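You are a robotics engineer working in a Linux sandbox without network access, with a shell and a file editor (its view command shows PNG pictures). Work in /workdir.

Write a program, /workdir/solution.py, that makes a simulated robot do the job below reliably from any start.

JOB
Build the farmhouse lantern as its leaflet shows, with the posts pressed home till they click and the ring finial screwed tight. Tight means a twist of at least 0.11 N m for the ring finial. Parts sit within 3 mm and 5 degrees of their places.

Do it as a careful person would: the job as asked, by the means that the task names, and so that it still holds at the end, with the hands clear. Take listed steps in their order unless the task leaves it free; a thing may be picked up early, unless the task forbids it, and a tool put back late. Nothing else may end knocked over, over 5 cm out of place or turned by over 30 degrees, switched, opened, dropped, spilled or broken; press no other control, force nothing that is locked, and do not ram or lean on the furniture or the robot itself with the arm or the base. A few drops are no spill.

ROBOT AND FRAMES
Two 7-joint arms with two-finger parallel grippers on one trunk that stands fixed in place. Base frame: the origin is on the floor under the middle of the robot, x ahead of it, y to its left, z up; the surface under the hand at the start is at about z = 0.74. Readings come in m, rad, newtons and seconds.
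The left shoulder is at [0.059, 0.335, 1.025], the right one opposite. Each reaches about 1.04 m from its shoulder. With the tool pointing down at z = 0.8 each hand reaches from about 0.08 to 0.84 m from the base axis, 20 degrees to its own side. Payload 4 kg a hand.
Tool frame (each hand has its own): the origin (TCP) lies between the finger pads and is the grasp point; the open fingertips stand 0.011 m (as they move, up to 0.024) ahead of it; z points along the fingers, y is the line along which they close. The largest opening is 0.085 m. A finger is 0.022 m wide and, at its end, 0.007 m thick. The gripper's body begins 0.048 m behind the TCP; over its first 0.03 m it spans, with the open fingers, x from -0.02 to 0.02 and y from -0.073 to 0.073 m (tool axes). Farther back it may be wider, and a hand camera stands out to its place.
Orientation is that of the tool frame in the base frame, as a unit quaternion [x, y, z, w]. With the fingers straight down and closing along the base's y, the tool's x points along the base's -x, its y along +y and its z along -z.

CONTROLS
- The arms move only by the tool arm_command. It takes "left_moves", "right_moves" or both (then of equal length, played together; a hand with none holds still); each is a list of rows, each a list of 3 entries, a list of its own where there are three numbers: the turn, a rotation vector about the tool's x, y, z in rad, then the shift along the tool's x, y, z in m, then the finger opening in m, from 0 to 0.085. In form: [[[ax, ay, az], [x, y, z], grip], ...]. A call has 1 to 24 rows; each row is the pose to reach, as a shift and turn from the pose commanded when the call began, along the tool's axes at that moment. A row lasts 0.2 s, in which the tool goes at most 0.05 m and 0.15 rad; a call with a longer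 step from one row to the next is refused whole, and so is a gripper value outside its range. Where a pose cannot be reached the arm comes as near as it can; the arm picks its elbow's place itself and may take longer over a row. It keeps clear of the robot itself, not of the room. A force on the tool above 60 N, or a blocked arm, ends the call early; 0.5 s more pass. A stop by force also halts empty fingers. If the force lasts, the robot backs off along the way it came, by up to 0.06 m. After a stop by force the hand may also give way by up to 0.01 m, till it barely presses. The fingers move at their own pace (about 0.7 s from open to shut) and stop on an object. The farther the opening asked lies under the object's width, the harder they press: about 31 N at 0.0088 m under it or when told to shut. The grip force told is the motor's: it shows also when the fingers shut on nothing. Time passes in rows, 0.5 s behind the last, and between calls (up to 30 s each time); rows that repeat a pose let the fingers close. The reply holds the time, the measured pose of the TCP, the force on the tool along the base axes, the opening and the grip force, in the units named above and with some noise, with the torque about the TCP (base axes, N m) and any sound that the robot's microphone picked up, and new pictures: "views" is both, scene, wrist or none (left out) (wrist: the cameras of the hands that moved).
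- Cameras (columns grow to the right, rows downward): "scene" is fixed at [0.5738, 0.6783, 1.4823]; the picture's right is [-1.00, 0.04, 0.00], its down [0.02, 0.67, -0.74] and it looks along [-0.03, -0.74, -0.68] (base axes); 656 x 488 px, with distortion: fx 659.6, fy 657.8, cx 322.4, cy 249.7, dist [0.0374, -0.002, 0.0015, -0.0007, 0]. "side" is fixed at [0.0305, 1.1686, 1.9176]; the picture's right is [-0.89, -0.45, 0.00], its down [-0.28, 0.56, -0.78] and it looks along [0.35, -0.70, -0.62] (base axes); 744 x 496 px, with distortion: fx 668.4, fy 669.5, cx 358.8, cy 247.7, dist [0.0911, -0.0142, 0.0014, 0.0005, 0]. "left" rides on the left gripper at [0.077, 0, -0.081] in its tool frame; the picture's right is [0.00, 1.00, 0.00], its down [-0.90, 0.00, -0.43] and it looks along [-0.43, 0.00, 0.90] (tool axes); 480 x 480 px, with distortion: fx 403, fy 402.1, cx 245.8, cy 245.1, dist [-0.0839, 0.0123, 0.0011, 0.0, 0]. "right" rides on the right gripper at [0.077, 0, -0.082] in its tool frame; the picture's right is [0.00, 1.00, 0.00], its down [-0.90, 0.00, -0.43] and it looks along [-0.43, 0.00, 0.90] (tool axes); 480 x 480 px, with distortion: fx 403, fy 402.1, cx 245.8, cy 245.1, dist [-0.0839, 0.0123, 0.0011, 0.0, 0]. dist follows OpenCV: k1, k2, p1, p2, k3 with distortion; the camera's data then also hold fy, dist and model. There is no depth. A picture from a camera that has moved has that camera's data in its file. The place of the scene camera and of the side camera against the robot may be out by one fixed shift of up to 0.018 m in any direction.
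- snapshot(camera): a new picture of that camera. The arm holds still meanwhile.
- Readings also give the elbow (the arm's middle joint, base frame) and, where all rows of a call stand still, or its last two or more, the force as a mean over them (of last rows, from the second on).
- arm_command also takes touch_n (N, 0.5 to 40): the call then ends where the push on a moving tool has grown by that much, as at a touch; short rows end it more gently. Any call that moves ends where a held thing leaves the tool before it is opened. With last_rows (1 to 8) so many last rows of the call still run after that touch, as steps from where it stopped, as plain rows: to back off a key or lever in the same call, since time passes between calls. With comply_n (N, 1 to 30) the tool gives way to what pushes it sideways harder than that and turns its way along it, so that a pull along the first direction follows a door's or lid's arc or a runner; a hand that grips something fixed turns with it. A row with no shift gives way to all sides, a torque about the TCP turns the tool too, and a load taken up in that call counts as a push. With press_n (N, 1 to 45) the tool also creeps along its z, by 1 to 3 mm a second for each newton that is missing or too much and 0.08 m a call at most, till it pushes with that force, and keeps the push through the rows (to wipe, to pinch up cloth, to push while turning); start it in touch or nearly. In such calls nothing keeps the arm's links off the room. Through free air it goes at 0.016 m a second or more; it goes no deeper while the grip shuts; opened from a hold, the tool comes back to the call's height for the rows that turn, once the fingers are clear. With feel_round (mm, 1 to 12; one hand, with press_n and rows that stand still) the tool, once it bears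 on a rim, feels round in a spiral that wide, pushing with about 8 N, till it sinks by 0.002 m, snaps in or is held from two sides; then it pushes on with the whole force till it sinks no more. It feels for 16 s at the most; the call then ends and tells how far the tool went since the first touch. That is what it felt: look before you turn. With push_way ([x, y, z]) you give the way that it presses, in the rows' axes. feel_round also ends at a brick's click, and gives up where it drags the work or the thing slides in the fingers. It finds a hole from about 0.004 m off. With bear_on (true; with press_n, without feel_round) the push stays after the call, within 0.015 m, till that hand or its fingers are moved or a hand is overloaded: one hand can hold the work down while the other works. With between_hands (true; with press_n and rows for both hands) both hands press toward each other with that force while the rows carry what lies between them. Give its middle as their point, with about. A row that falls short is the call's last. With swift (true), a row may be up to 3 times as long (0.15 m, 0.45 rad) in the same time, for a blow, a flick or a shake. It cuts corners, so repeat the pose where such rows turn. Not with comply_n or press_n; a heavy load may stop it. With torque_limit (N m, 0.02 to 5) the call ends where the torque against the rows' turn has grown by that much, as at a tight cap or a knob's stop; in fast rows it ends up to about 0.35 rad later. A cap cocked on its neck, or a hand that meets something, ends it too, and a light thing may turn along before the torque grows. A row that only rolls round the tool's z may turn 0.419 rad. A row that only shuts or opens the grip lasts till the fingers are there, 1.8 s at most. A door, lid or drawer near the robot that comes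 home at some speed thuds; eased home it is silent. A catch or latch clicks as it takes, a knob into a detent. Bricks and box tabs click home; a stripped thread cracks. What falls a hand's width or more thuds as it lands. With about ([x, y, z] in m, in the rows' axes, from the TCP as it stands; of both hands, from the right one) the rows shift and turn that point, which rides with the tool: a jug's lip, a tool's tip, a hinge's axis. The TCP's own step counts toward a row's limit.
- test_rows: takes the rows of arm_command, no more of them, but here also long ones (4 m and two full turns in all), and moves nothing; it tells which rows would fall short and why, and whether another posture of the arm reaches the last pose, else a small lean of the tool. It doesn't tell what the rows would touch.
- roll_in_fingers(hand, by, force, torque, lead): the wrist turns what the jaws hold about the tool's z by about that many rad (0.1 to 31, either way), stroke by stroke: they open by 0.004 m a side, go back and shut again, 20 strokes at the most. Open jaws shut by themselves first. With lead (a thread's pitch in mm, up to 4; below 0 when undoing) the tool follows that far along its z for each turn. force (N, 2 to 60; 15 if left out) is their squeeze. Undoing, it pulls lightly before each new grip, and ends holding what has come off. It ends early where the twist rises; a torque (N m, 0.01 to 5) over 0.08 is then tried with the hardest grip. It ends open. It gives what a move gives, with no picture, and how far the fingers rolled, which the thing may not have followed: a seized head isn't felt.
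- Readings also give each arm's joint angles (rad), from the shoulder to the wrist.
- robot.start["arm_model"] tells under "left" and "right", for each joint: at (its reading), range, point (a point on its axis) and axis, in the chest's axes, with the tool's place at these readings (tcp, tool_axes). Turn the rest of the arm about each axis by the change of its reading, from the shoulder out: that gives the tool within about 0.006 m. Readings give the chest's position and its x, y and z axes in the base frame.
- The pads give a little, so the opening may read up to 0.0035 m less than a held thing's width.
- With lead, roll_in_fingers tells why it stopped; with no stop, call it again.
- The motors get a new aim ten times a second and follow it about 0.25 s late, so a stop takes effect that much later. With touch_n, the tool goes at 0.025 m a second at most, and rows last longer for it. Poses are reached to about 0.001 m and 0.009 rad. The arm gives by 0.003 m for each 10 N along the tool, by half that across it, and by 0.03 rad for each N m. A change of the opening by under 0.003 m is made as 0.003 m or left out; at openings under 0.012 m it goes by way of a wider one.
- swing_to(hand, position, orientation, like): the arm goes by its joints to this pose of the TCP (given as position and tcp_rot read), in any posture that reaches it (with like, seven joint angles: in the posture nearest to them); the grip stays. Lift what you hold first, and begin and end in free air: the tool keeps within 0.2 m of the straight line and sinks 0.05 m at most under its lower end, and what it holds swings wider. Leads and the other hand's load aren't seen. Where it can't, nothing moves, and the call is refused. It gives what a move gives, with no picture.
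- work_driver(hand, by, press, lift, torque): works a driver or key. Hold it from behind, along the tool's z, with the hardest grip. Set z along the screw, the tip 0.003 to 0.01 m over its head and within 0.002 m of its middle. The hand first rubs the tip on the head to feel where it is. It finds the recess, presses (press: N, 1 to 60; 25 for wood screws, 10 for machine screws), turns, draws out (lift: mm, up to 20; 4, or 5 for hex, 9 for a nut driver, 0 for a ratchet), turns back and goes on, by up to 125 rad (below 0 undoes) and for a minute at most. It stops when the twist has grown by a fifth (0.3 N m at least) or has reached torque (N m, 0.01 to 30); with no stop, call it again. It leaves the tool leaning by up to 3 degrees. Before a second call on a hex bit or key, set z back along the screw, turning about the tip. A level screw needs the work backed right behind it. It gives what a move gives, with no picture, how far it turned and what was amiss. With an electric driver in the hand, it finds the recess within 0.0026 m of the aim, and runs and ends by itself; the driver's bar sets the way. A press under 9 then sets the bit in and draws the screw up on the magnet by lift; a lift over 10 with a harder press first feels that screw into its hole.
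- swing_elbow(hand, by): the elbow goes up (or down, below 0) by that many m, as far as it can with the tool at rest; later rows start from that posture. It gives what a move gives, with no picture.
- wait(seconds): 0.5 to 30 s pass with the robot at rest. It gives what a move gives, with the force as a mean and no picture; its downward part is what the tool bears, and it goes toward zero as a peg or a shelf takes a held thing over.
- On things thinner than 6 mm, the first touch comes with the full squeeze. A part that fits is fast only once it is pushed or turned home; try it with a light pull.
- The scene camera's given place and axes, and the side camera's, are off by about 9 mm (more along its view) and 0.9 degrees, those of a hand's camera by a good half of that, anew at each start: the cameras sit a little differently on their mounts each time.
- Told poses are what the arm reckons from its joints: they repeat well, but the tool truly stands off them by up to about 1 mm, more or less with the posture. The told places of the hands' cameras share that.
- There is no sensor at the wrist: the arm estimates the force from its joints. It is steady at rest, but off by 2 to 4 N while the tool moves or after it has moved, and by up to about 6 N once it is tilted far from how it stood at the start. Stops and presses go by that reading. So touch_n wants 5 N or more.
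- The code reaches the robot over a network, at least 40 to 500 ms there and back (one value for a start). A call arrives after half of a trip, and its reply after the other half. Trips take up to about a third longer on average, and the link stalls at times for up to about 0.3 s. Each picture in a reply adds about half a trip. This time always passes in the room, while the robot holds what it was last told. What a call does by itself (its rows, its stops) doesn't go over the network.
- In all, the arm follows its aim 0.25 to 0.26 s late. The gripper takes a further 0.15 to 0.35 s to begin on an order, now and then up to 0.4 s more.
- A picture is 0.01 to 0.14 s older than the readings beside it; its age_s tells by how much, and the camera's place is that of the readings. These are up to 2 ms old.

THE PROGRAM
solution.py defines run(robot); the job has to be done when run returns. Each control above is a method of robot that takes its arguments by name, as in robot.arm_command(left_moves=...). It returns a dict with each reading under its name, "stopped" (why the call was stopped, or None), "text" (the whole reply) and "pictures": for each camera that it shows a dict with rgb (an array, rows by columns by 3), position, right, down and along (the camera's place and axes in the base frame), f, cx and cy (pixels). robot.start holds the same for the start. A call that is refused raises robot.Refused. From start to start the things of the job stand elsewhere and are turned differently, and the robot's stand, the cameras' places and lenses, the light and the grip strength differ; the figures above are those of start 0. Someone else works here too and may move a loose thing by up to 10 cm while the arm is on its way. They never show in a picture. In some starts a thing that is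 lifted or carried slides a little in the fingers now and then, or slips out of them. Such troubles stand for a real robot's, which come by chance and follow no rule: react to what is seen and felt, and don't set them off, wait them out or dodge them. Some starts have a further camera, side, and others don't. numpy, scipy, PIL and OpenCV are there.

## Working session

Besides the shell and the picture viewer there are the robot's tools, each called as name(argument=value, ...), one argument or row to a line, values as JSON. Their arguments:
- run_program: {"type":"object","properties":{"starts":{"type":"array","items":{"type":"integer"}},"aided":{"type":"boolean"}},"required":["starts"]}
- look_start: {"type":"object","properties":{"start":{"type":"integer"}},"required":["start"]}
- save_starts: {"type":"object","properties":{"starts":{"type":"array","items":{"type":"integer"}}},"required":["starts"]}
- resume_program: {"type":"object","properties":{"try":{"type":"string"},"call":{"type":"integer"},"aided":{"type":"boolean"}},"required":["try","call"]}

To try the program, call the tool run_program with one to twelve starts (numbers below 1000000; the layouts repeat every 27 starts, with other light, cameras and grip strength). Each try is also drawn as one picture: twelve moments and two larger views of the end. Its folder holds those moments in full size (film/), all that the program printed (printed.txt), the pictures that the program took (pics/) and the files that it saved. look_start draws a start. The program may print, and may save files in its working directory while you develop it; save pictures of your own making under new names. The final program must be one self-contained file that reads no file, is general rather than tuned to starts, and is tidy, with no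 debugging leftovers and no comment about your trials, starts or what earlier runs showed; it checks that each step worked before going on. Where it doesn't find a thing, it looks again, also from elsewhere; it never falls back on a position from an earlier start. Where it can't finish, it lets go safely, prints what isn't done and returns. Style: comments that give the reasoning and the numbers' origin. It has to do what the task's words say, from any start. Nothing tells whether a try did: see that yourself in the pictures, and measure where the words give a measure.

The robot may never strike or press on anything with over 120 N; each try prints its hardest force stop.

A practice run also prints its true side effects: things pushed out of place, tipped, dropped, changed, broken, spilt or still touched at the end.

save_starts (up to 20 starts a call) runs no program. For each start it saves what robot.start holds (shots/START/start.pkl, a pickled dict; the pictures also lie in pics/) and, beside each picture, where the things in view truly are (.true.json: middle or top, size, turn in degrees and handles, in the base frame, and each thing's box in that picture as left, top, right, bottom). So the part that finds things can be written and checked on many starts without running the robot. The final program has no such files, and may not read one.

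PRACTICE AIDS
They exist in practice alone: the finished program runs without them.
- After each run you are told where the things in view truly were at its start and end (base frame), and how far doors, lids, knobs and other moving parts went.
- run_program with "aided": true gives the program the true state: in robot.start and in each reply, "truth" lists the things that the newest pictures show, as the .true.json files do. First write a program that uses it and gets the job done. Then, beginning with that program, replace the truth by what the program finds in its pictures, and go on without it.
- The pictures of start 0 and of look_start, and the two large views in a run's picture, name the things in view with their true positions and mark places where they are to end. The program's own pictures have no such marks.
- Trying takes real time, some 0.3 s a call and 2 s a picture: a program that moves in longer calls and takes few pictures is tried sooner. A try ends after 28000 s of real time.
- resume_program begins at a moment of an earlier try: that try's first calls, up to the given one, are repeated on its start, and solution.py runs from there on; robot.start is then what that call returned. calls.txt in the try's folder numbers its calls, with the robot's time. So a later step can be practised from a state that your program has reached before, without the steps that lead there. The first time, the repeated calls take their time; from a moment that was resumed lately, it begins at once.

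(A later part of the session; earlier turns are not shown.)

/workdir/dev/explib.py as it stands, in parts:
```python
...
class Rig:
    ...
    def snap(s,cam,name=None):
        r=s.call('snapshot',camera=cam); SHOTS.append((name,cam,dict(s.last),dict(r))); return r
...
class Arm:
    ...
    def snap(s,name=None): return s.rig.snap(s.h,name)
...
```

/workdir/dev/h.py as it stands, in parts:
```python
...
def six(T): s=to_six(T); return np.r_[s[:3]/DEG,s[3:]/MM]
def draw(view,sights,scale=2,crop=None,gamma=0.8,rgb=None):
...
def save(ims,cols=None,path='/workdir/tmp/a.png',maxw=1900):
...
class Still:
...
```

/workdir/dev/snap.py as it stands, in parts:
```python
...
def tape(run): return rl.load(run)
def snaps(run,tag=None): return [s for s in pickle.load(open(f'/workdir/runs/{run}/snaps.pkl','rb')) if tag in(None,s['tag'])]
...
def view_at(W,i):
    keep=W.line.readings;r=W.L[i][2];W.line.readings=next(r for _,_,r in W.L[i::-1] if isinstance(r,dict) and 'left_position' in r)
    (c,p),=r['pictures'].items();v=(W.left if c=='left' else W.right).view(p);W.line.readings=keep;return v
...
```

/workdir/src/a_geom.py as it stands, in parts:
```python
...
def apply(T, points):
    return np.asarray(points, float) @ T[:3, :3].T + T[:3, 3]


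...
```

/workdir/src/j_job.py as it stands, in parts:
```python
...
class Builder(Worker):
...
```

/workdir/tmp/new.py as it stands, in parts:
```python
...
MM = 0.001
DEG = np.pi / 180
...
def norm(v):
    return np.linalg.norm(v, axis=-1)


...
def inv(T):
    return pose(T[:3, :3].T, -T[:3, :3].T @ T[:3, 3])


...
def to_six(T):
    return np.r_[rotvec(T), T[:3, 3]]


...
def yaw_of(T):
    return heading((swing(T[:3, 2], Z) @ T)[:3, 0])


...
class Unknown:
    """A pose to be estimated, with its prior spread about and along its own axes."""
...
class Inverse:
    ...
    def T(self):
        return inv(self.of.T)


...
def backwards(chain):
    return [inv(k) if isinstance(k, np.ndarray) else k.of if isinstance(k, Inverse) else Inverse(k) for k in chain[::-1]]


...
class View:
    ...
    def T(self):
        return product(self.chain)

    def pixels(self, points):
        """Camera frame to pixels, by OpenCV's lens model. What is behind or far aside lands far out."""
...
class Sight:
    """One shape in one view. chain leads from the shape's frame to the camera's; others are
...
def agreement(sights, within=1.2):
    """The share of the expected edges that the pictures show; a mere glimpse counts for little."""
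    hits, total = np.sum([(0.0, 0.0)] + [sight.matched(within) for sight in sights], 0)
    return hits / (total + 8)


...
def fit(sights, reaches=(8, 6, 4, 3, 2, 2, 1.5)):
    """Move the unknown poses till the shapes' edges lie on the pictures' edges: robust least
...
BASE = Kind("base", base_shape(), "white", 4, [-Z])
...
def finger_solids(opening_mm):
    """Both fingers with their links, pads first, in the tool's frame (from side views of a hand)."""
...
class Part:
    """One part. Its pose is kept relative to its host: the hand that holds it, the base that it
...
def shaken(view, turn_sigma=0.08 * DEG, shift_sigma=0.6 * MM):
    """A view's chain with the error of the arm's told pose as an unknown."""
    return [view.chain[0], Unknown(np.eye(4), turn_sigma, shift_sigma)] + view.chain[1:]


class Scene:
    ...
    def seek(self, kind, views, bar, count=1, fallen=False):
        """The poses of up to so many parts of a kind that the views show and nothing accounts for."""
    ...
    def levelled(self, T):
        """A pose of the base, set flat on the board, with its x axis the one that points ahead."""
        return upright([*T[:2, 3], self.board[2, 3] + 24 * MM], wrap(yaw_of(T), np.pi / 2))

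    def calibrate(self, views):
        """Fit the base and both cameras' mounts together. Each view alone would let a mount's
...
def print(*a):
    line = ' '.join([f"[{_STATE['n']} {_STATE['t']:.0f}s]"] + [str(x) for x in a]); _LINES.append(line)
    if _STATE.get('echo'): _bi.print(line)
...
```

```bash
cd /workdir && grep -v "     \|done:" runs/025_start141/log.txt; dev/lg 025_start141 225 300 200 | head -60; dev/lg 025_start141 690 735 210
```

```text
[138 294s] post 1: the post doesn't sit right
[172 364s] post 1: the post doesn't sit right
[270 582s] pressing post 3 home: stopped in row 4 (left hand): the held thing left the tool; the commanded pose is now the measured one
[714 1623s] ring finial: the finial jams before it is down on the disc
[743 1725s] The lantern is built.
[225 486s] gauge_free post True agree 0.56 lantern 0.77 base [-0.13  0.02 -0.67  1.55] error [ 0.25 -0.69 -3.04  1.95 -0.5   2.12] 
[225 486s] done: post 2
[230 505s] reach_in right lean 3 cam 30 at [ 0.67 -0.06  0.93]
[231 508s] arm_command right stopped in row 9 (right hand)F [-0.3, -1.6, 1.1]
[232 510s] arm_command right  ['heard: snap'] F [-3.7, -5.0, 26.0]
[232 510s] press 26 at [670.5 -60.  927.7] F [-3.7 -5.  26. ] M [0.12 0.24 0.06]
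[233 512s] done: pressing post 2 home
[234 515s] approach left take lean 0 cam -0 at [0.52 0.18 0.88] | leave lean 0 cam 0 at [0.56 0.04 0.89]
[234 515s] viewpoint right lean 75 cam 60 at [ 0.48 -0.09  0.85] 0.6s
[240 532s] refine post edges 0.96 colour [0.79 1.  ] moved [-0.1   0.01  0.07 -0.78  1.04  0.07] 
[242 535s] refine post edges 0.94 colour [0.77 1.  ] moved [-0.05 -0.01  0.08 -0.27  0.29 -0.02] 
[244 538s] refine post edges 0.92 colour [0.63 0.97] moved [-0.05 -0.11  0.26  0.01 -0.24  0.29] 
[247 544s] take width 19.9 in hand [0.   0.1  0.   0.27 0.   0.49]
[250 546s] gauge_held post agree 0.91 lantern 0.91 slid [-0.69 -0.14 -0.4   0.48 -4.13 -1.84] base [0.23 0.43 1.73 0.5 ] 0.4s
[250 546s] align feet [ 0.09  1.56 48.61] turn [ 0.66 -0.1   0.18] 
[256 554s] gauge_held post agree 0.92 lantern 0.62 slid [ 0.04 -0.11 -0.04  0.47 -0.05 -0.03] base [ 0.62 -0.22  0.15  0.17] 0.4s
[256 554s] follow_lantern True  0.1s
[256 554s] gauge_held post agree 0.92 lantern 0.91 slid [ 0.06  0.01  0.15  0.29 -0.08 -0.29] base [ 0.1  -0.23  1.58  0.92] 0.3s
[256 554s] align feet [-0.08  0.83 14.87] turn [-0.11  0.12 -0.23] 
[260 563s] arm_command left stopped in row 7 (left hand)F [-1.9, -1.0, 0.4]
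[260 563s] sink feet [0.47 0.13 1.67] turn [-0.11  0.23 -0.23]
[264 567s] follow_lantern True  0.2s
[264 567s] gauge_free post True agree 0.94 lantern 0.91 base [ 0.04 -0.32  1.4   0.47] error [ 0.23 -0.06 -0.12 -0.31 -0.27  1.16] 
[264 567s] done: post 3
[267 575s] reach_in left lean 3 cam 0 at [0.57 0.04 0.93]
[268 578s] arm_command left stopped in row 9 (left hand)F [-2.3, -0.5, 1.1]
[269 581s] arm_command left  ['heard: snap'] F [-6.9, 2.0, 26.2]
[269 581s] press 26 at [565.3  39.1 926.8] F [-6.9  2.  26.2] M [-0.02  0.01  0.07]
[270 582s] arm_command left stopped in row 4 (left hand): the held thing left   F [-0.9, -0.4, -1.6]
[270 582s] pressing post 3 home: stopped in row 4 (left hand): the held thing left the tool; the commanded pose is now the measured one
[279 611s] follow_lantern True  0.3s
[279 611s] done: pressing post 3 home
[281 617s] approach left take lean 0 cam 1 at [0.65 0.18 0.88] | leave lean 0 cam 0 at [ 0.56 -0.07  0.89]
[281 617s] viewpoint right lean 75 cam 60 at [ 0.48 -0.2   0.85] 0.7s
[284 626s] refine post edges 0.95 colour [0.65 1.  ] moved [-0.11 -0.01 -1.01 -1.    0.4   0.17] 
[286 630s] refine post edges 0.94 colour [0.63 1.  ] moved [ 0.01  0.04  0.02 -0.06  0.44  0.16] 
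[288 633s] refine post edges 0.92 colour [0.59 0.93] moved [-0.05 -0.12  0.13  0.33 -0.08  0.56] 
[290 638s] take width 19.9 in hand [ 0.    0.22  0.   -0.09  0.   -0.21]
[294 643s] gauge_held post agree 0.94 lantern 0.90 slid [-0.61 -0.17 -0.47  0.14 -4.07 -0.7 ] base [ 0.1  -1.92  4.6  -0.05] 0.6s
[294 643s] align feet [ 2.5  -1.28 48.78] turn [0.36 0.02 0.51] 
[300 651s] gauge_held post agree 0.90 lantern 0.72 slid [-0.07 -0.04 -0.64  0.79 -0.01 -0.65] base [-0.11 -1.46  0.01  0.7 ] 2.1s
[300 651s] follow_lantern True  0.2s
[300 651s] gauge_held post agree 0.92 lantern 0.88 slid [ 0.06 -0.04  0.23  0.22 -0.06 -0.13] base [ 0.05 -0.49  1.3   0.2 ] 0.4s
[300 651s] align feet [ 0.86  0.06 14.51] turn [-0.06  0.2  -0.3 ] 
[690 1574s] roll -180  -> False at -84 z 1025.8 F [ 0.4 -0.9  0.2] M [ 0.11 -0.08 -0.06] open 60.1
[692 1574s] gauge_free ring finial True agree 0.85 lantern 0.76 base [-0.02 -0.06 -0.3   0.18] error [ 0.06  0.61  0.    0.22 -0.24  0.  ] to go 1.67 yaw 133 
[695 1583s] roll 196  -> False at 91 z 1026.3 F [1.8 0.6 0.5] M [ 0.24  0.26 -0.05] open 12.5
[697 1589s] roll -180  -> False at -81 z 1026.9 F [ 1.2 -0.8  0.5] M [ 0.1   0.09 -0.07] open 60.5
[699 1589s] gauge_free ring finial True agree 0.82 lantern 0.79 base [-0.03  0.58 -0.24  1.  ] error [ 0.02  1.15  0.    0.24 -0.3  -0.  ] to go 1.43 yaw 130 
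[702 1596s] press 25 at [ 608.9  -16.3 1024.1] F [-0.4 -3.2 24.8] M [ 0.13  0.45 -0.11]
[703 1603s] roll 120 {'press_n': 25, 'torque_limit': 0.3} -> False at 21 z 1023.9 F [-2.6 -2.9 24.5] M [-0.05  0.41  0.  ] open 6.6
[704 1607s] arm_command right stopped in row 13 (right hand): the torque grew by  F [0.4, -0.6, 1.7]
[704 1607s] roll 79 {'press_n': 25, 'torque_limit': 0.3} -> True at 77 z 1023.8 F [ 0.4 -0.6  1.7] M [-0.1   0.08 -0.04] open 6.6
[705 1609s] press 25 at [ 608.9  -15.6 1023.7] F [-2.3 -2.3 24.9] M [-0.29  0.56 -0.01]
[706 1610s] roll 4 {'press_n': 25} -> False at 80 z 1023.6 F [-0.1 -0.5 25. ] M [-0.36  0.47  0.37] open 7.0
[707 1612s] roll 4 {'press_n': 25} -> False at 84 z 1023.6 F [ 0.6 -1.3 24.2] M [-0.46  0.42  0.39] open 7.0
[708 1613s] roll 4 {'press_n': 25} -> False at 88 z 1023.6 F [ 1.1 -2.5 24.1] M [-0.29  0.47  0.49] open 7.4
[709 1615s] press 7 at [ 609.   -15.6 1023.6] F [ 2.2 -1.2  6.9] M [-0.13  0.23  0.26]
[712 1623s] roll -180  -> False at -80 z 1023.5 F [ 1.6 -0.1  0.2] M [ 0.1   0.13 -0.04] open 60.1
[714 1623s] gauge_free ring finial True agree 0.85 lantern 0.76 base [-0.15  0.22 -0.18 -0.99] error [-0.01  0.62 -0.    0.38 -0.26  0.  ] to go 1.01 yaw 120 
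[714 1623s] ring finial: the finial jams before it is down on the disc
[723 1663s] follow_lantern True  15.3s
[725 1686s] approach right take lean 1 cam 120 at [ 0.61 -0.01  1.02] | leave lean 1 cam 120 at [ 0.61 -0.01  1.02]
[725 1686s] viewpoint left lean 95 cam 180 at [ 0.44 -0.02  1.02] 1.4s
[731 1704s] gauge_free ring finial True agree 0.69 lantern 0.85 base [ 0.27 -1.45 -1.75  0.53] error [ 0.07  1.17  0.   -0.1  -0.13  0.  ] to go 0.00 yaw 120 
[734 1711s] press 25 at [ 609.5  -16.6 1021.7] F [-1.3 -2.4 24.9] M [-0.06  0.37 -0.11]
[735 1712s] arm_command right stopped in row 2 (right hand): the torque grew by   F [1.5, -1.0, 0.9]
[735 1712s] roll 120 {'press_n': 25, 'torque_limit': 0.3} -> True at -89 z 1021.6 F [ 1.5 -1.   0.9] M [ 0.01  0.31 -0.06] open 7.0
```

```bash
cd /workdir && for r in 137 139 140 141 148 149; do echo == $r; grep "calibrate" runs/025_start$r/log.txt; awk '/approach/{h=$4} /take width/{f=1} /gauge_held/{if(f){print h,$0; f=0}}' runs/025_start$r/log.txt | sed 's/ \+/ /g; s/gauge_held//' | cut -c1-150; done | head -120
```

```text
== 137
[19 64s]      calibrate 1.00  yaw 0.03
right [34 116s]  candle holder agree 0.68 lantern 0.98 slid [-0.22 -0.16 -0.02 -0.05 0.36 -0.02] base [-0.01 -0.11 -0.27 0.09] 0.9s
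right [61 148s]  wreath agree 0.89 lantern 0.94 slid [ 0.06 -0.33 -0.03 -0.46 0.05 -1.36] base [ 0.01 -0.18 0.49 -0.04] 1.3s
right [87 177s]  candle agree 0.82 lantern 0.90 slid [-0.25 -0.69 0.02 0.42 0.34 -2.09] base [-0.01 0. -0.5 -0.66] 1.3s
left [116 221s]  post agree 0.85 lantern 0.98 slid [ 0.25 0.05 0.11 0.38 0.64 -0.76] base [-0.03 0.17 0.07 0.09] 1.2s
left [156 296s]  post agree 0.84 lantern 0.94 slid [ 0.32 0.03 0.07 0.68 0.54 -0.84] base [-0.03 0.01 -0.2 -0.92] 1.7s
left [193 369s]  post agree 0.94 lantern 0.93 slid [ 0.19 -0.21 0.18 0.31 0.62 -0.47] base [ 0.05 0.21 -0.07 -0.19] 0.3s
left [228 418s]  post agree 0.92 lantern 0.86 slid [ 0.47 -0.06 -0.06 0.69 0.65 -0.94] base [-0.03 -0.01 0.9 0. ] 0.6s
right [269 494s]  panel agree 0.93 lantern 0.90 slid [ 0.02 0.08 -0.28 0.79 0.62 0.64] base [-0.07 0.27 -1.25 -0.41] 0.7s
left [304 565s]  panel agree 0.94 lantern 0.86 slid [ 0.04 0.27 0.12 -0.12 0.57 -0.34] base [ 0.03 -0.18 0.38 -0.4 ] 0.7s
left [333 620s]  panel agree 0.91 lantern 0.87 slid [ 0.04 -0.05 -0.07 -1.33 0.42 -0.19] base [-0.02 0.08 -0.03 0.22] 0.7s
left [362 669s]  panel agree 0.92 lantern 0.91 slid [-0.1 -0.14 0.18 -0.15 0.49 -0.23] base [ 0.03 -0.54 0.39 0.11] 0.7s
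right [394 732s]  top frame agree 0.96 lantern 0.91 slid [ 0.23 0.23 -0.1 -0.12 0.42 0.24] base [-0.01 0.5 -1.2 0.18] 0.6s
right [421 768s]  roof agree 0.85 lantern 0.93 slid [-0.18 0.09 -0.01 0.02 0.09 -0.45] base [-0.02 -0.4 0.21 0.02] 3.0s
left [452 832s]  disc agree 0.66 lantern 0.90 slid [-1.97 -0.76 -0.46 0.53 0.17 -1.18] base [-0.11 0.2 0.31 0.18] 3.1s
right [495 904s]  ring finial agree 0.83 lantern 0.92 slid [-0.78 0.18 0.69 0. 0.19 -0.18] base [ 0.27 0.45 0.57 -1.28] 2.8s
== 139
[19 61s]      calibrate 1.00  yaw 0.10
right [35 127s]  candle holder agree 0.72 lantern 0.98 slid [-0.32 -0.3 0.07 -0.32 -0.04 -0.01] base [-0. 0.3 -0.7 -0.3] 0.9s
right [62 164s]  wreath agree 0.89 lantern 0.92 slid [ 0.07 0.02 -0.04 -0.61 -0.01 -0.63] base [ 0.02 -0.07 0.17 -0.12] 1.3s
right [91 206s]  candle agree 0.83 lantern 0.89 slid [-0.33 -0.64 -0.21 0.86 -0.08 -1.55] base [0.06 0.43 0.23 0.4 ] 1.6s
left [122 257s]  post agree 0.94 lantern 0.98 slid [-0.01 -0.05 -0.02 0.5 0.31 -0.74] base [-0.05 -0.03 -0.13 -0.23] 0.2s
left [157 312s]  post agree 0.85 lantern 0.93 slid [ 0.19 0.27 0.16 0.71 0.19 -0.7 ] base [-0. -0.31 0.05 0.02] 1.6s
left [195 384s]  post agree 0.87 lantern 0.87 slid [-0.15 0.16 -0.44 -0.06 0.25 -0.55] base [ 0.07 0.78 -0.3 -0.31] 1.8s
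left [230 436s]  post agree 0.90 lantern 0.89 slid [ 0.07 0.02 0.14 0.65 0.32 -0.88] base [ 0.03 -0.22 -0.05 0.36] 0.6s
right [270 507s]  panel agree 0.93 lantern 0.93 slid [-0.27 0.01 -0.29 0.03 0.04 0.63] base [ 0.01 -0.12 0.05 -1.03] 0.7s
left [302 572s]  panel agree 0.87 lantern 0.95 slid [ 0.41 0.26 0.24 -0.19 0.31 0.3 ] base [-0.07 -0.25 0.77 0.61] 2.6s
left [331 626s]  panel agree 0.87 lantern 0.87 slid [ 0.32 0.1 -0.07 -1. 0.34 0.04] base [-0.09 -0.26 0.25 -0.99] 3.1s
left [360 674s]  panel agree 0.83 lantern 0.92 slid [ 0.32 -0.21 0.13 -0.13 0.34 0.58] base [ 0.01 -0.31 0.06 -0.04] 2.9s
right [395 751s]  top frame agree 0.96 lantern 0.89 slid [-0.52 0.07 -0.04 0.08 -0.18 0.41] base [-0.01 0.77 0.87 -0.47] 0.6s
right [422 785s]  roof agree 0.85 lantern 0.91 slid [-0.15 0.23 0.15 0.07 -0.09 -0.22] base [0.02 0.25 0.15 0.13] 2.8s
left [453 847s]  disc agree 0.69 lantern 0.93 slid [-2.35 -0.33 -0.64 0.38 -0.26 -1.43] base [-0.1 -0.41 -0.24 -0.04] 3.0s
== 140
[19 60s]      calibrate 1.00  yaw 0.02
right [33 110s]  candle holder agree 0.71 lantern 0.99 slid [-0.02 -0.2 0.02 0.19 0.84 -0.11] base [-0.05 0.79 -0.3 0.07] 0.9s
right [60 146s]  wreath agree 0.86 lantern 0.94 slid [-0.17 0.39 0.01 -0.09 0.1 -0.47] base [ 0.01 -0.07 0.39 -0.02] 1.1s
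right [87 180s]  candle agree 0.60 lantern 0.88 slid [ 0.54 -0.57 0.16 0.32 0.61 0.09] base [-0.03 -0.57 -0.27 0.06] 1.3s
left [117 233s]  post agree 0.93 lantern 0.98 slid [ 0.46 -0.07 -0.65 0.67 0.34 -0.64] base [ 0.05 -0.47 -0.05 -0.11] 0.2s
left [154 298s]  post agree 0.91 lantern 0.95 slid [ 0.32 -0.09 -0.02 0.53 0.25 -0.37] base [ 0.06 -0.05 0.15 -1. ] 0.3s
left [197 373s]  post agree 0.91 lantern 0.82 slid [ 0.13 -0.18 -0.62 0.64 0.27 -0.97] base [ 0.01 0.34 0.34 -0.09] 0.3s
left [233 426s]  post agree 0.91 lantern 0.90 slid [-0.12 0.1 0.03 -0.23 0.09 1.28] base [ 0. -0.29 0.25 0.15] 0.5s
left [270 482s]  panel agree 0.93 lantern 0.89 slid [ 0.05 0.01 -0.12 -0.35 0.25 0.47] base [ 0.13 -1. -0.85 -0.82] 0.5s
left [298 538s]  panel agree 0.85 lantern 0.94 slid [ 0.45 0.07 -0.07 -0.02 0.35 -0.09] base [0.06 0.24 0.82 0.07] 3.0s
left [326 595s]  panel agree 0.88 lantern 0.87 slid [ 0.28 0.05 -0.31 -0.21 0.47 -0.72] base [ 0.06 0.07 -0.4 0.09] 2.9s
left [367 661s]  panel agree 0.84 lantern 0.92 slid [ 0.24 -0.49 0.3 -0.45 0.05 -0.01] base [-0.02 -0.55 -0.32 -0.09] 2.7s
right [398 720s]  top frame agree 0.94 lantern 0.91 slid [-0.53 0.63 -0.1 -0.14 0.64 0.2 ] base [-0.08 0.64 0.39 0.29] 0.6s
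right [426 756s]  roof agree 0.81 lantern 0.92 slid [ 0.68 -1.31 0.28 0.87 0.95 1.55] base [-0.06 -0.07 -0.53 0.34] 3.0s
left [457 818s]  disc agree 0.67 lantern 0.92 slid [-2.2 -0.77 -0.59 0.53 -0.41 -1.29] base [ 0.22 0.14 0.39 -0.13] 3.1s
right [566 1141s]  ring finial agree 0.84 lantern 0.93 slid [-0.43 0.33 0.3 -0.51 0.56 -0.31] base [-0.27 -0.03 0.43 -0.69] 2.8s
== 141
[19 68s]      calibrate 0.99  yaw 0.37
right [33 116s]  candle holder agree 0.77 lantern 0.98 slid [ 0.14 -0.02 -0.02 0.18 0.09 -0.73] base [-0.05 0.64 -0.66 0.01] 0.9s
right [60 158s]  wreath agree 0.87 lantern 0.95 slid [-0.02 0.28 0.03 -0.45 -0.01 -0.24] base [-0.04 0.12 0.74 -0.62] 1.2s
right [95 214s]  candle agree 0.77 lantern 0.92 slid [ 0.13 -0.65 0.12 0.38 0.02 -1.22] base [0.01 0.52 0.42 0.43] 1.4s
left [124 272s]  post agree 0.59 lantern 0.98 slid [ 1.31 1.44 -0.08 -1.05 -1.22 1.01] base [ 0.12 -0.76 2.62 0.55] 1.2s
left [158 342s]  post agree 0.63 lantern 0.98 slid [ 0.33 0.73 -0.55 -0.69 -2.31 -0.42] base [ 0.15 -0.96 3.23 0.98] 1.0s
left [211 464s]  post agree 0.62 lantern 0.98 slid [ 2.33 2.77 0.42 -3.96 0. 5. ] base [ 0.07 -1.95 2.08 -0.19] 1.4s
left [250 546s]  post agree 0.91 lantern 0.91 slid [-0.69 -0.14 -0.4 0.48 -4.13 -1.84] base [0.23 0.43 1.73 0.5 ] 0.4s
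left [294 643s]  post agree 0.94 lantern 0.90 slid [-0.61 -0.17 -0.47 0.14 -4.07 -0.7 ] base [ 0.1 -1.92 4.6 -0.05] 0.6s
left [329 712s]  panel agree 0.69 lantern 0.82 slid [ 0.16 -0.53 -0.04 0.98 -0.89 -0.23] base [-0.45 3.38 -2.13 -0.96] 3.0s
left [358 773s]  panel agree 0.75 lantern 0.90 slid [ 0.99 0.76 -0.53 -1.76 -1.6 3.82] base [ 0.09 -3.76 -0.38 -1.16] 2.6s
left [392 848s]  panel agree 0.67 lantern 0.73 slid [-0.52 -0.47 -1.09 2.21 -0.17 -2.38] base [-0. 1.74 -1.32 -0.27] 2.7s
left [434 937s]  panel agree 0.62 lantern 0.73 slid [-1.15 -0.02 -0.41 -1.15 0.13 -0.24] base [ 0.23 -1.53 0.06 -1.04] 2.9s
right [467 1026s]  top frame agree 0.95 lantern 0.51 slid [-0.64 0.25 0.13 -0.47 -0.35 -0.08] base [-0.61 1.32 -3.01 -0.87] 0.6s
right [494 1072s]  roof agree 0.84 lantern 0.90 slid [-0.32 -0.05 0.02 -0.1 -0.39 -0.68] base [-0.08 -0.83 0.6 0.55] 2.9s
left [526 1151s]  disc agree 0.48 lantern 0.92 slid [ 1.47 -2.47 -0.02 1.48 -2.17 -0.6 ] base [ 0.28 0.51 2.95 -0.17] 2.9s
right [568 1236s]  ring finial agree 0.75 lantern 0.69 slid [ 0.01 -0.33 -0.48 -0.23 -0.03 0.13] base [-0.79 -0.08 0.05 -0.05] 2.4s
== 148
[17 64s]      calibrate 1.00  yaw 0.03
right [37 133s]  candle holder agree 0.69 lantern 0.98 slid [ 0.19 -0.1 0.01 0.05 0.01 -0.07] base [ 0.03 0.07 -0.17 -0.24] 0.9s
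right [64 172s]  wreath agree 0.89 lantern 0.94 slid [-0.06 -0.4 -0.05 -0.75 0.11 -0.62] base [ 0. -0.17 0.53 -0.1 ] 1.2s
right [100 226s]  candle agree 0.77 lantern 0.90 slid [ 0.11 0.32 -0.07 -0.1 -0.01 0.25] base [-0.03 -0.04 0.27 0.55] 1.4s
left [130 276s]  post agree 0.89 lantern 0.98 slid [ 0.1 0.09 -0.7 0.43 0.01 -0.69] base [-0.02 -0.13 -0.19 -1.28] 1.1s
left [165 335s]  post agree 0.88 lantern 0.93 slid [ 0.45 0.22 -0.09 0.68 -0.09 -0.83] base [ 0.03 0.09 -0.4 -0.44] 1.5s
left [202 411s]  post agree 0.91 lantern 0.89 slid [-0.17 -0.03 -0.05 0.54 -0.19 -1.3 ] base [ 0.04 -0.02 -0.22 0.05] 0.4s
left [237 461s]  post agree 0.95 lantern 0.89 slid [ 0.2 0.13 0.06 0.42 0.01 -0.68] base [-0.02 0.01 -1.46 0.5 ] 0.6s
right [277 539s]  panel agree 0.93 lantern 0.90 slid [-0.35 -0.16 -0.27 -0.23 -0.07 0.76] base [ 0.06 0.56 -0.43 -0.62] 0.6s
left [309 612s]  panel agree 0.87 lantern 0.93 slid [ 0.29 -0.26 -0.02 -1.08 0.02 -0.68] base [-0.07 -0.21 0.22 0.13] 2.7s
left [338 673s]  panel agree 0.85 lantern 0.87 slid [ 0.49 0.1 -0.5 0.63 0.25 0.46] base [-0. 0.38 -0.41 -0.83] 3.0s
left [380 745s]  panel agree 0.83 lantern 0.91 slid [ 0.28 -0.19 0.11 -0.28 -0.02 0.22] base [ 0.03 0.57 0.13 -0.37] 2.6s
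right [412 810s]  top frame agree 0.95 lantern 0.87 slid [ 0.01 0.54 -0.08 -0.11 -0.06 0.26] base [ 0.13 -0.77 0.1 -0.63] 0.6s
right [439 849s]  roof agree 0.82 lantern 0.88 slid [ 0.11 0.35 0.18 -0.31 -0.04 -0.1 ] base [-0.02 -0.17 -0.26 -0.1 ] 2.9s
left [470 918s]  disc agree 0.74 lantern 0.92 slid [ 1.44 0.37 0.42 0.32 0.28 -0.95] base [-0.07 0.05 0.39 -0.09] 3.2s
right [515 1010s]  ring finial agree 0.61 lantern 0.87 slid [-0.28 0.32 0.03 -1.79 -0.12 -0.96] base [-0.04 0.79 0.31 -0.87] 2.4s
== 149
[19 66s]      calibrate 1.00  yaw -0.06
right [39 126s]  candle holder agree 0.69 lantern 0.98 slid [-0.28 -0.27 0.03 0.17 0. -0.58] base [ 0.03 -0.31 0.31 0.8 ] 0.8s
right [66 171s]  wreath agree 0.89 lantern 0.89 slid [ 0.04 -0.1 -0. -0.06 0.05 -1.42] base [ 0.01 -0.08 0.17 -0.4 ] 1.2s
right [101 227s]  candle agree 0.76 lantern 0.87 slid [ 0.36 0.22 0.04 -0.07 0.12 -0.12] base [ 0.01 -0.27 0.17 -0.53] 1.3s
left [130 283s]  post agree 0.88 lantern 0.98 slid [ 0.5 0.07 0.81 0.16 1.28 -0.41] base [-0.06 0.63 -0.36 -1.78] 1.2s
left [166 346s]  post agree 0.88 lantern 0.91 slid [ 0.48 0.18 0.59 0.36 1.19 -0.56] base [ 0.05 0.03 -0.17 -0.53] 1.6s
left [203 426s]  post agree 0.93 lantern 0.83 slid [ 0.4 0.05 -0.06 -0.08 1.34 -0.35] base [-0.02 -0.38 -0.58 -0.49] 0.4s
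left [239 490s]  post agree 0.95 lantern 0.90 slid [ 0.64 -0.14 0.32 0.67 1.28 -0.8 ] base [ 0.01 0.88 0.21 -0.61] 0.6s
right [279 575s]  panel agree 0.94 lantern 0.91 slid [-0.13 0.07 0.05 -0.31 0.15 0.53] base [ 0.13 -1.17 -0.29 0.25] 0.7s
left [316 654s]  panel agree 0.80 lantern 0.90 slid [0.31 0.14 0.11 0.43 1.21 0.21] base [-0.03 0.68 0.72 -1.26] 3.3s
left [345 728s]  panel agree 0.85 lantern 0.88 slid [ 0.07 -0.15 -0.34 -0.4 0.82 -0.11] base [-0.08 -0.25 -0.14 -0.46] 2.6s
left [374 785s]  panel agree 0.75 lantern 0.92 slid [-0.03 0.32 0.46 0.02 0.27 0.07] base [ 0.05 -0.01 0.74 0.09] 2.6s
right [405 854s]  top frame agree 0.95 lantern 0.90 slid [-0.06 -0.02 0.1 -0.03 0.05 0.42] base [ 0.13 -0.54 0.42 0.75] 0.7s
right [432 895s]  roof agree 0.82 lantern 0.91 slid [ 0.19 0.17 0.15 -0.09 0.17 -0.75] base [-0.06 0.56 -0.49 0.7 ] 3.3s
left [463 966s]  disc agree 0.62 lantern 0.92 slid [ -1.39 -14.16 -0.17 3.56 0.97 0.56] base [-0.04 0.14 0.15 -1.18] 3.8s
right [501 1063s]  ring finial agree 0.87 lantern 0.89 slid [-0.37 0.66 -0.28 -0.03 -0.11 -1.21] base [ 0.21 -0.6 1.86 -1.17] 3.1s
```

```bash
cd /workdir && dev/lg 025_start141 0 22 200; cat dev/rl.py; cat dev/s5.py; sed -n 1,25p runs/025_start141/calls.txt | cut -c1-220
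```

```text
[6 22s] seek base 1 5.9s 
[19 68s] calibrate 0.99  yaw 0.37
[19 68s] seek top frame 1 1.6s 
[19 68s] seek roof 1 1.6s 
[19 68s] seek wreath 1 0.3s 
[19 68s] seek candle 1 1.1s 
[19 68s] seek panel 2 4.6s ; 
[19 68s] seek post 4 4.1s ; ; ; 
[19 68s] seek candle holder 1 0.6s 
[19 68s] seek disc 1 0.5s 
[19 68s] seek ring finial 1 2.5s 
[19 68s] seek panel 2 2.2s ; 
[19 68s] done: finding the parts
[21 93s] approach right take lean 0 cam 15 at [ 0.51 -0.24  0.79] | leave lean 0 cam 30 at [ 0.61 -0.01  0.8 ]
[21 93s] viewpoint left lean 55 cam -20 at [0.47 0.04 0.98] 0.2s
import pickle,sys,numpy as np,cv2
def load(run):
    L=pickle.load(open(f'/workdir/runs/{run}/log.pkl','rb'))
    import glob
    files={c:iter(sorted(glob.glob(f'/workdir/runs/{run}/pics/*_{c}.png'),key=lambda f:int(f.split('/')[-1].split('_')[0]))) for c in ('left','right','scene','side')}
    for i,(n,kw,r) in enumerate(L):
        if isinstance(r,dict):
            for c,p in r['pictures'].items():
                p['rgb']=cv2.imread(next(files[c]))[...,::-1].copy()
    return L
if __name__=='__main__':
    L=pickle.load(open(f'/workdir/runs/{sys.argv[1]}/log.pkl','rb'))
    for i in range(int(sys.argv[2]),min(len(L),int(sys.argv[3])+1)):
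        n,kw,r=L[i]
        if isinstance(r,str): print(i,n,'REFUSED',r);continue
        if n=='snapshot': print(i,n,kw['camera']);continue
        h=kw.get('hand') or ('left' if 'left_moves' in kw else 'right');rows=kw.get(h+'_moves')
        print(i,n[:5],h[0],len(rows) if rows else '',np.round(np.array(rows[-1][1])*1000,1) if rows else '',np.round(np.degrees(rows[-1][0]),1) if rows else '',{k:v for k,v in kw.items() if k in('touch_n','press_n','torque_limit')} or '',r['t'],r[h+'_position'],r[h+'_tcp_rot'],'F',r[h+'_force'],'M',r[h+'_moment'],r[h+'_opening'],'STOP' if r['stopped'] else '')
exec(open('/workdir/dev/snap.py').read())
# the survey on logged pictures
def oldv(self, shape, T):
    made = self.template(shape, T)
    if made is None: return 0.0, 0.0
    weights, *frame = made
    return float((weights * self.window(self.signs, *frame)).sum()), float((np.abs(weights) * self.window(self.known, *frame)).sum())
if sys.argv[1]=='old': Scan.verdict=oldv
for run in sys.argv[2:]:
    s=snaps(run)[0];W=restore(run,s);sc=W.scene;n=len(sc.parts);old=list(sc.parts);sc.parts=[sc.base]
    idx=[i for i in range(1,s['n']) if W.L[i][0]=='snapshot'];t=time.time()
    print(run,idx,s['n'],s['tag'])
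    sc.take_stock([view_at(W,i) for i in idx[:3]]);first=[k.name for k in sc.missing()]
    if first and idx[7:]: sc.take_stock([view_at(W,i) for i in idx[7:10]],fallen=True)
    d=[min(norm(p.middle-o.middle) for o in old if o.kind is p.kind)*1000 for p in sc.parts]
    print(run,first,[k.name for k in sc.missing()],'worst',round(max(d),1),round(time.time()-t),flush=True)
1 8.1 s swing_to
2 8.5 s snapshot
3 11.8 s swing_to
4 12.2 s snapshot
5 21.5 s swing_to
6 21.9 s snapshot
7 33.8 s swing_to
8 36.2 s swing_to
9 36.7 s snapshot
10 42.3 s swing_to
11 46.0 s swing_to
12 46.4 s snapshot
13 48.9 s swing_to
14 54.3 s swing_to
15 54.7 s snapshot
16 58.6 s swing_to
17 64.0 s swing_to
18 67.9 s swing_to
19 68.3 s snapshot
20 90.1 s arm_command
21 93.0 s swing_to
22 97.1 s swing_to
23 101.3 s swing_to
24 101.7 s snapshot
25 104.1 s arm_command
```

```bash
cd /workdir && cat > dev/s21.py <<'E'
exec(open('/workdir/dev/snap.py').read())
# replay the calibration
def setup(run):
    L=tape(run);W=Builder(Still(L[0][2]));W.L=L;sc=W.scene
    n=int([l for l in open(f'/workdir/runs/{run}/log.txt') if 'calibrate' in l][0][1:].split()[0])
    idx=[i for i in range(1,n+1) if L[i][0]=='snapshot']
    views=[view_at(W,i) for i in idx];wide=views[:-4];close=W.first_views+views[-4:]
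    return W,wide,close
if __name__=='__main__':
  for run in sys.argv[1:]:
    W,wide,close=setup(run);sc=W.scene
    sc.base=Part(BASE,sc.seek(BASE,wide,sc.LIKELY)[0]);sc.parts.append(sc.base);print(sc.base.T[:3,3],yaw_of(sc.base.T)/DEG)
    views=wide+close;print(sc.calibrate(views),sc.base.T[:3,3],[six(inv(h.told_mount)@h.mount) for h in W.hands])
    S=[Sight(v,BASE.shape,backwards(v.chain)+[sc.base.T]) for v in views]
    print([(v.hand.name,len(s.samples),round(agreement([s]),2)) for v,s in zip(views,S)])
    save([cv2.resize(draw(v,[s],2),(480,480)) for v,s in zip(views,S)],5)
E
OMP_NUM_THREADS=1 python3 dev/s21.py 025_start141
```

```text
[ 0.603 -0.012  0.773] 0.14316499199461044
0.990760570344765 [ 0.609 -0.014  0.772] [array([-0.536,  1.236, -0.719, -6.863,  3.68 ,  3.12 ]), array([-0.003,  0.064, -0.199,  0.117, -6.254,  2.14 ])]
[('right', 142, np.float64(0.94)), ('right', 420, np.float64(0.79)), ('left', 212, np.float64(0.94)), ('left', 66, np.float64(0.65)), ('right', 411, np.float64(0.95)), ('right', 448, np.float64(0.98)), ('right', 386, np.float64(0.97)), ('left', 436, np.float64(0.46)), ('left', 364, np.float64(0.39))]
```

View /workdir/tmp/a.png

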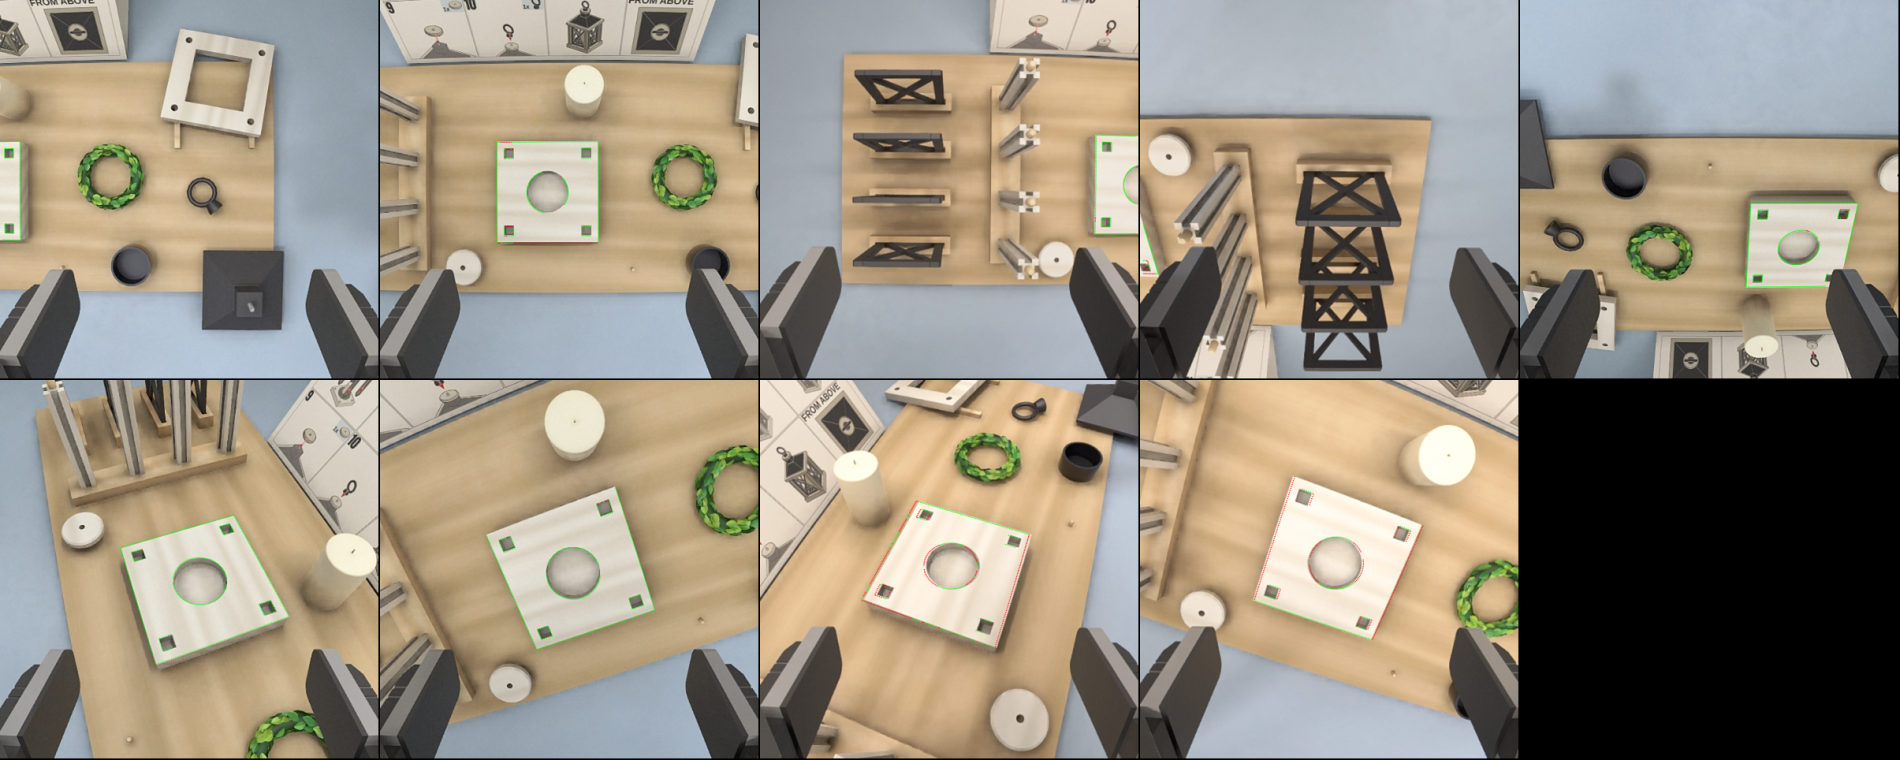

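```bash
cd /workdir && cat > dev/s22.py <<'E'
__name__='x'
exec(open('/workdir/dev/s21.py').read())
def cal(W,views,T0,reaches=(20, 16, 12, 8, 6, 4, 3, 2, 2, 1.5)):
    sc=W.scene
    base = Unknown(sc.levelled(T0), [0.05 * DEG, 0.05 * DEG, 3 * DEG], [10 * MM, 10 * MM, 3 * MM])
    mounts = {h: Unknown(h.told_mount, 0.6 * DEG, 6 * MM) for h in W.hands}
    for view in views: view.chain[1] = mounts[view.hand]
    ch=[shaken(view, 0.03 * DEG, 0.3 * MM) for view in views]
    sights = [Sight(view, BASE.shape, backwards(c) + [base]) for view,c in zip(views,ch)]
    fit(sights, reaches)
    print('  base',base.T[:3,3]*1000,round(yaw_of(base.T)/DEG,2),[six(inv(h.told_mount)@mounts[h].T).round(2) for h in W.hands])
    print('  shake',[(v.hand.name[0],round(float(norm(to_six(c[1].T)/c[1].sigma)),1),round(float(agreement([s])),2)) for v,c,s in zip(views,ch,sights)])
for run in sys.argv[1:]:
    W,wide,close=setup(run);sc=W.scene;T0=sc.seek(BASE,wide,sc.LIKELY)[0];print(run)
    cal(W,wide+close,T0)
    cal(W,wide+close[2:],T0)
    cal(W,close[2:],T0)
E
OMP_NUM_THREADS=1 python3 dev/s22.py 025_start141 025_start149 025_start137 025_start140
```

```text
025_start141
  base [608.595 -14.141 771.96 ] 0.37 [array([-0.54,  1.24, -0.72, -6.86,  3.68,  3.12]), array([-0.  ,  0.06, -0.2 ,  0.12, -6.25,  2.14])]
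  shake [('r', 1.5, 0.94), ('r', 3.1, 0.98), ('l', 1.9, 0.96), ('l', 0.2, 0.65), ('r', 3.1, 0.98), ('r', 2.2, 0.98), ('r', 2.3, 0.98), ('l', 6.7, 0.97), ('l', 4.7, 0.98)]
  base [607.557 -13.662 770.422] 0.17 [array([-0.4 ,  0.99, -0.61, -5.46,  5.32,  4.19]), array([-0.24,  0.04,  0.01, -0.39, -6.52,  3.74])]
  shake [('r', 0.6, 0.94), ('r', 2.2, 0.98), ('l', 2.3, 0.96), ('r', 4.0, 0.98), ('r', 3.0, 0.98), ('l', 5.0, 0.98), ('l', 3.2, 0.98)]
  base [607.483 -13.76  770.518] -0.2 [array([-0.27,  0.37, -0.23, -2.19,  6.12,  4.28]), array([ 0.  ,  0.2 ,  0.38, -1.3 , -5.39,  3.86])]
  shake [('r', 3.4, 0.98), ('r', 3.4, 0.98), ('l', 3.8, 0.98), ('l', 3.8, 0.98)]
025_start149
  base [659.382 -66.082 772.408] -0.06 [array([-0.01, -0.34,  0.25, -3.11, -0.77, -3.1 ]), array([ 0.14, -0.45,  0.23,  0.79,  2.22, 12.94])]
  shake [('r', 1.2, 0.96), ('r', 1.5, 0.98), ('l', 0.0, 0.0), ('l', 0.6, 0.88), ('r', 1.3, 0.98), ('r', 1.8, 0.98), ('r', 1.2, 0.98), ('l', 2.3, 0.98), ('l', 1.8, 0.98)]
  base [659.609 -65.91  772.812] -0.11 [array([ 0.  , -0.15,  0.29, -4.35, -0.88, -3.42]), array([ 0.1 , -0.53,  0.26,  1.12,  1.72, 12.62])]
  shake [('r', 0.8, 0.96), ('r', 1.2, 0.98), ('l', 0.0, 0.0), ('r', 2.3, 0.98), ('r', 1.0, 0.98), ('l', 1.8, 0.98), ('l', 1.8, 0.98)]
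  base [659.693 -65.854 772.812] 0.2 [array([-0.  , -0.22, -0.  , -3.98, -0.95, -3.45]), array([ 0.13, -0.44, -0.07,  0.77,  1.91, 12.57])]
  shake [('r', 1.6, 0.98), ('r', 1.7, 0.98), ('l', 1.5, 0.98), ('l', 1.5, 0.98)]
025_start137
  base [ 609.869 -115.116  772.573] 0.03 [array([ 0.01, -0.12,  0.54, -2.6 ,  3.07, -4.07]), array([ 0.26,  0.1 ,  0.26, -1.24, -3.  ,  5.39])]
  shake [('r', 0.3, 0.98), ('r', 0.9, 0.98), ('l', 0.0, 0.0), ('l', 0.5, 0.84), ('r', 0.4, 0.98), ('r', 0.9, 0.98), ('r', 0.7, 0.98), ('l', 0.7, 0.98), ('l', 0.4, 0.98)]
  base [ 609.789 -115.169  772.439] 0.09 [array([-0.03, -0.05,  0.46, -2.91,  2.93, -3.92]), array([ 0.32,  0.07,  0.2 , -1.02, -2.54,  5.6 ])]
  shake [('r', 0.4, 0.98), ('r', 0.7, 0.98), ('l', 0.0, 0.0), ('r', 0.8, 0.98), ('r', 0.5, 0.98), ('l', 0.5, 0.98), ('l', 0.5, 0.98)]
  base [ 609.814 -115.203  772.393] 0.22 [array([-0.04, -0.08,  0.34, -2.7 ,  2.86, -3.87]), array([ 0.29,  0.12,  0.06, -1.28, -2.63,  5.4 ])]
  shake [('r', 0.4, 0.98), ('r', 0.4, 0.98), ('l', 0.4, 0.98), ('l', 0.4, 0.98)]
025_start140
  base [660.137 -15.547 773.31 ] 0.02 [array([-0.07, -0.33,  0.1 ,  1.57, -1.67, 10.84]), array([-0.24, -0.2 , -0.02,  4.68,  5.07,  3.51])]
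  shake [('r', 0.3, 0.93), ('r', 1.2, 0.98), ('l', 0.3, 0.95), ('l', 0.0, 0.0), ('r', 0.5, 0.97), ('r', 1.5, 0.98), ('r', 0.4, 0.98), ('l', 0.5, 0.98), ('l', 0.5, 0.98)]
  base [660.097 -15.684 773.208] 0.03 [array([-0.07, -0.32,  0.1 ,  1.63, -1.71, 10.96]), array([-0.21, -0.16, -0.02,  4.58,  5.33,  3.57])]
  shake [('r', 0.5, 0.93), ('r', 1.3, 0.98), ('l', 0.3, 0.95), ('r', 1.2, 0.98), ('r', 0.6, 0.98), ('l', 0.5, 0.98), ('l', 0.4, 0.98)]
  base [660.055 -15.662 773.28 ] 0.03 [array([-0.06, -0.29,  0.08,  1.47, -1.66, 10.89]), array([-0.1 , -0.06, -0.03,  4.05,  5.82,  3.41])]
  shake [('r', 0.6, 0.98), ('r', 0.6, 0.98), ('l', 0.6, 0.98), ('l', 0.5, 0.98)]
```

```bash
cd /workdir && sed -n '/^class Shape/,$p' src/a_geom.py; cat > dev/s23.py <<'E'
__name__='x'
exec(open('/workdir/dev/s21.py').read())
run=sys.argv[1]
W,wide,close=setup(run);sc=W.scene
s=snaps(run)[0]
ims=[]
for v in (close[2],close[0]):
    mount=s['mounts'][0 if v.hand.name=='left' else 1]
    im=(255*(v.picture['rgb']/255.)**0.6).astype(np.uint8);k=5
    im=cv2.resize(im,None,fx=k,fy=k,interpolation=cv2.INTER_CUBIC)
    for solid in finger_solids(85)[:2]:
        c=solid.corners;p=v.pixels(apply(inv(mount),c))
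        for i in range(8):
            for j in range(i):
                if (np.abs(c[i]-c[j])>1e-6).sum()==1: cv2.line(im,*[tuple(np.round(((q+0.5)*k-0.5)*16).astype(int)) for q in (p[i],p[j])],(255,0,0),1,cv2.LINE_AA,4)
    ims+=[im[260*k:480*k,0:150*k],im[260*k:480*k,330*k:]]
save(ims[:2],2)
E
OMP_NUM_THREADS=1 python3 dev/s23.py 025_start137
```

```text
class Shape:
    """Built from measures in mm. Every edge sample knows the normals of its two faces, which
    tell from any side whether it is an outline, a crease or hidden. Of what is added while
    dark is set only the outline counts, since black faces barely differ. A leafy shape is
    matched to the green in a picture, smoothed over the size of its leaves."""

    SPACING = 2.0

    def __init__(self, dark=False, leaves=0.0):
        self.dark, self.leaves = dark, leaves * MM
        self.solids = []
        self.samples = np.zeros((0, 14))  # place, direction, two normals, sharp, dark

    @cached_property
    def corners(self):
        return np.vstack([solid.corners for solid in self.solids])

    @cached_property
    def middle(self):
        return (self.corners.min(0) + self.corners.max(0)) / 2

    def edge(self, a, b, face, other_face, sharp=True):
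        a, b = np.asarray(a, float), np.asarray(b, float)
        count = max(1, round(norm(b - a) / self.SPACING))
        points = a + (np.arange(count)[:, None] + 0.5) / count * (b - a)
        rest = np.r_[unit(b - a), unit(face), unit(other_face), sharp and not self.dark, self.dark]
        self.samples = np.vstack([self.samples, np.c_[points * MM, np.tile(rest, (count, 1))]])

    def solid(self, *corners):
        self.solids.append(Solid(*corners))

    def loft(self, low, high, draw="low high sides", hole=False, solid=True, below=None, above=None):
        """The wall between two loops that run anticlockwise. below and above are the loops that
        the surface goes on to, where it doesn't end in a flat cap."""
        def walls(a, b):
            return unit(np.cross(np.roll(a + b, -1, 0) - a - b, b - a)) * (-1 if hole else 1)

        axis = unit(np.cross(low - low.mean(0), np.roll(low, -1, 0) - low.mean(0)).sum(0))
        wall = walls(low, high)
        under = np.tile(-axis, (len(low), 1)) if below is None else walls(below, low)
        over = np.tile(axis, (len(low), 1)) if above is None else walls(high, above)
        for i in range(len(low)):
            j = (i + 1) % len(low)
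            if "low" in draw:
                self.edge(low[i], low[j], wall[i], under[i])
            if "high" in draw:
                self.edge(high[i], high[j], wall[i], over[i])
            if "sides" in draw:
                self.edge(low[j], high[j], wall[i], wall[j], sharp=wall[i] @ wall[j] < 0.85)
        if solid and not hole:
            step = max(1, len(low) // 24)
            self.solid(low[::step], high[::step])

    def torus(self, radius, tube, where, count):
        """A ring round the z axis of where (whose place is in mm). Leaves stand off by a quarter of their size."""
        def surface(tube, many):
            return [apply(where, circle(radius + tube * np.cos(a), tube * np.sin(a), count=count))
                    for a in np.linspace(0, 2 * np.pi, many, endpoint=False)]

        loops = surface(tube + self.leaves / MM / 4, 24)
        for k, loop in enumerate(loops):
            ahead = np.roll(loop, -1, 0) - loop
            faces = unit(np.cross(ahead, loop - loops[k - 1])), unit(np.cross(ahead, loops[(k + 1) % 24] - loop))
            rows = np.c_[(loop + ahead / 2) * MM, unit(ahead), faces[0], faces[1], np.zeros(count), np.full(count, self.dark)]
            self.samples = np.vstack([self.samples, rows])
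        step = count // 12
        for i in range(0, count, step):
            self.solid(*[loop[[i, (i + step) % count]] for loop in surface(tube, 8)])


class Body:
    """Solids at a pose, and how much further off than usual the hands keep from them."""

    def __init__(self, solids, T, padding=0.0):
        self.solids, self.T, self.padding = solids, T, padding


class Room:
    """Bodies, made ready for asking how near something comes to them."""

    def __init__(self, bodies):
        self.items = [(solid, inv(body.T), body.padding) for body in bodies for solid in body.solids]
        self.normals = np.vstack([solid.normals @ back[:3, :3] for solid, back, _ in self.items])
        self.offsets = np.concatenate([solid.offsets - solid.normals @ back[:3, 3] + padding for solid, back, padding in self.items])
        self.firsts = np.cumsum([0] + [len(solid.offsets) for solid, _, _ in self.items[:-1]])

    def distances(self, points):
        return np.maximum.reduceat(points @ self.normals.T - self.offsets, self.firsts, axis=1)

    def gap(self, solids, T, enough):
        """The least distance of these solids from the room, or enough if it is more."""
        rough = self.distances(apply(T, [s.middle for s in solids])) - np.array([[s.radius] for s in solids])
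        least = enough
        for i, k in sorted(np.argwhere(rough < enough), key=lambda pair: rough[tuple(pair)]):
            if rough[i, k] >= least or least < 0:
                break
            other, back, padding = self.items[k]
            M = back @ T
            close = min(other.distance(apply(M, solids[i].points)).min(), solids[i].distance(apply(inv(M), other.points)).min())
            least = min(least, max(close - padding, rough[i, k]))
        return least
```

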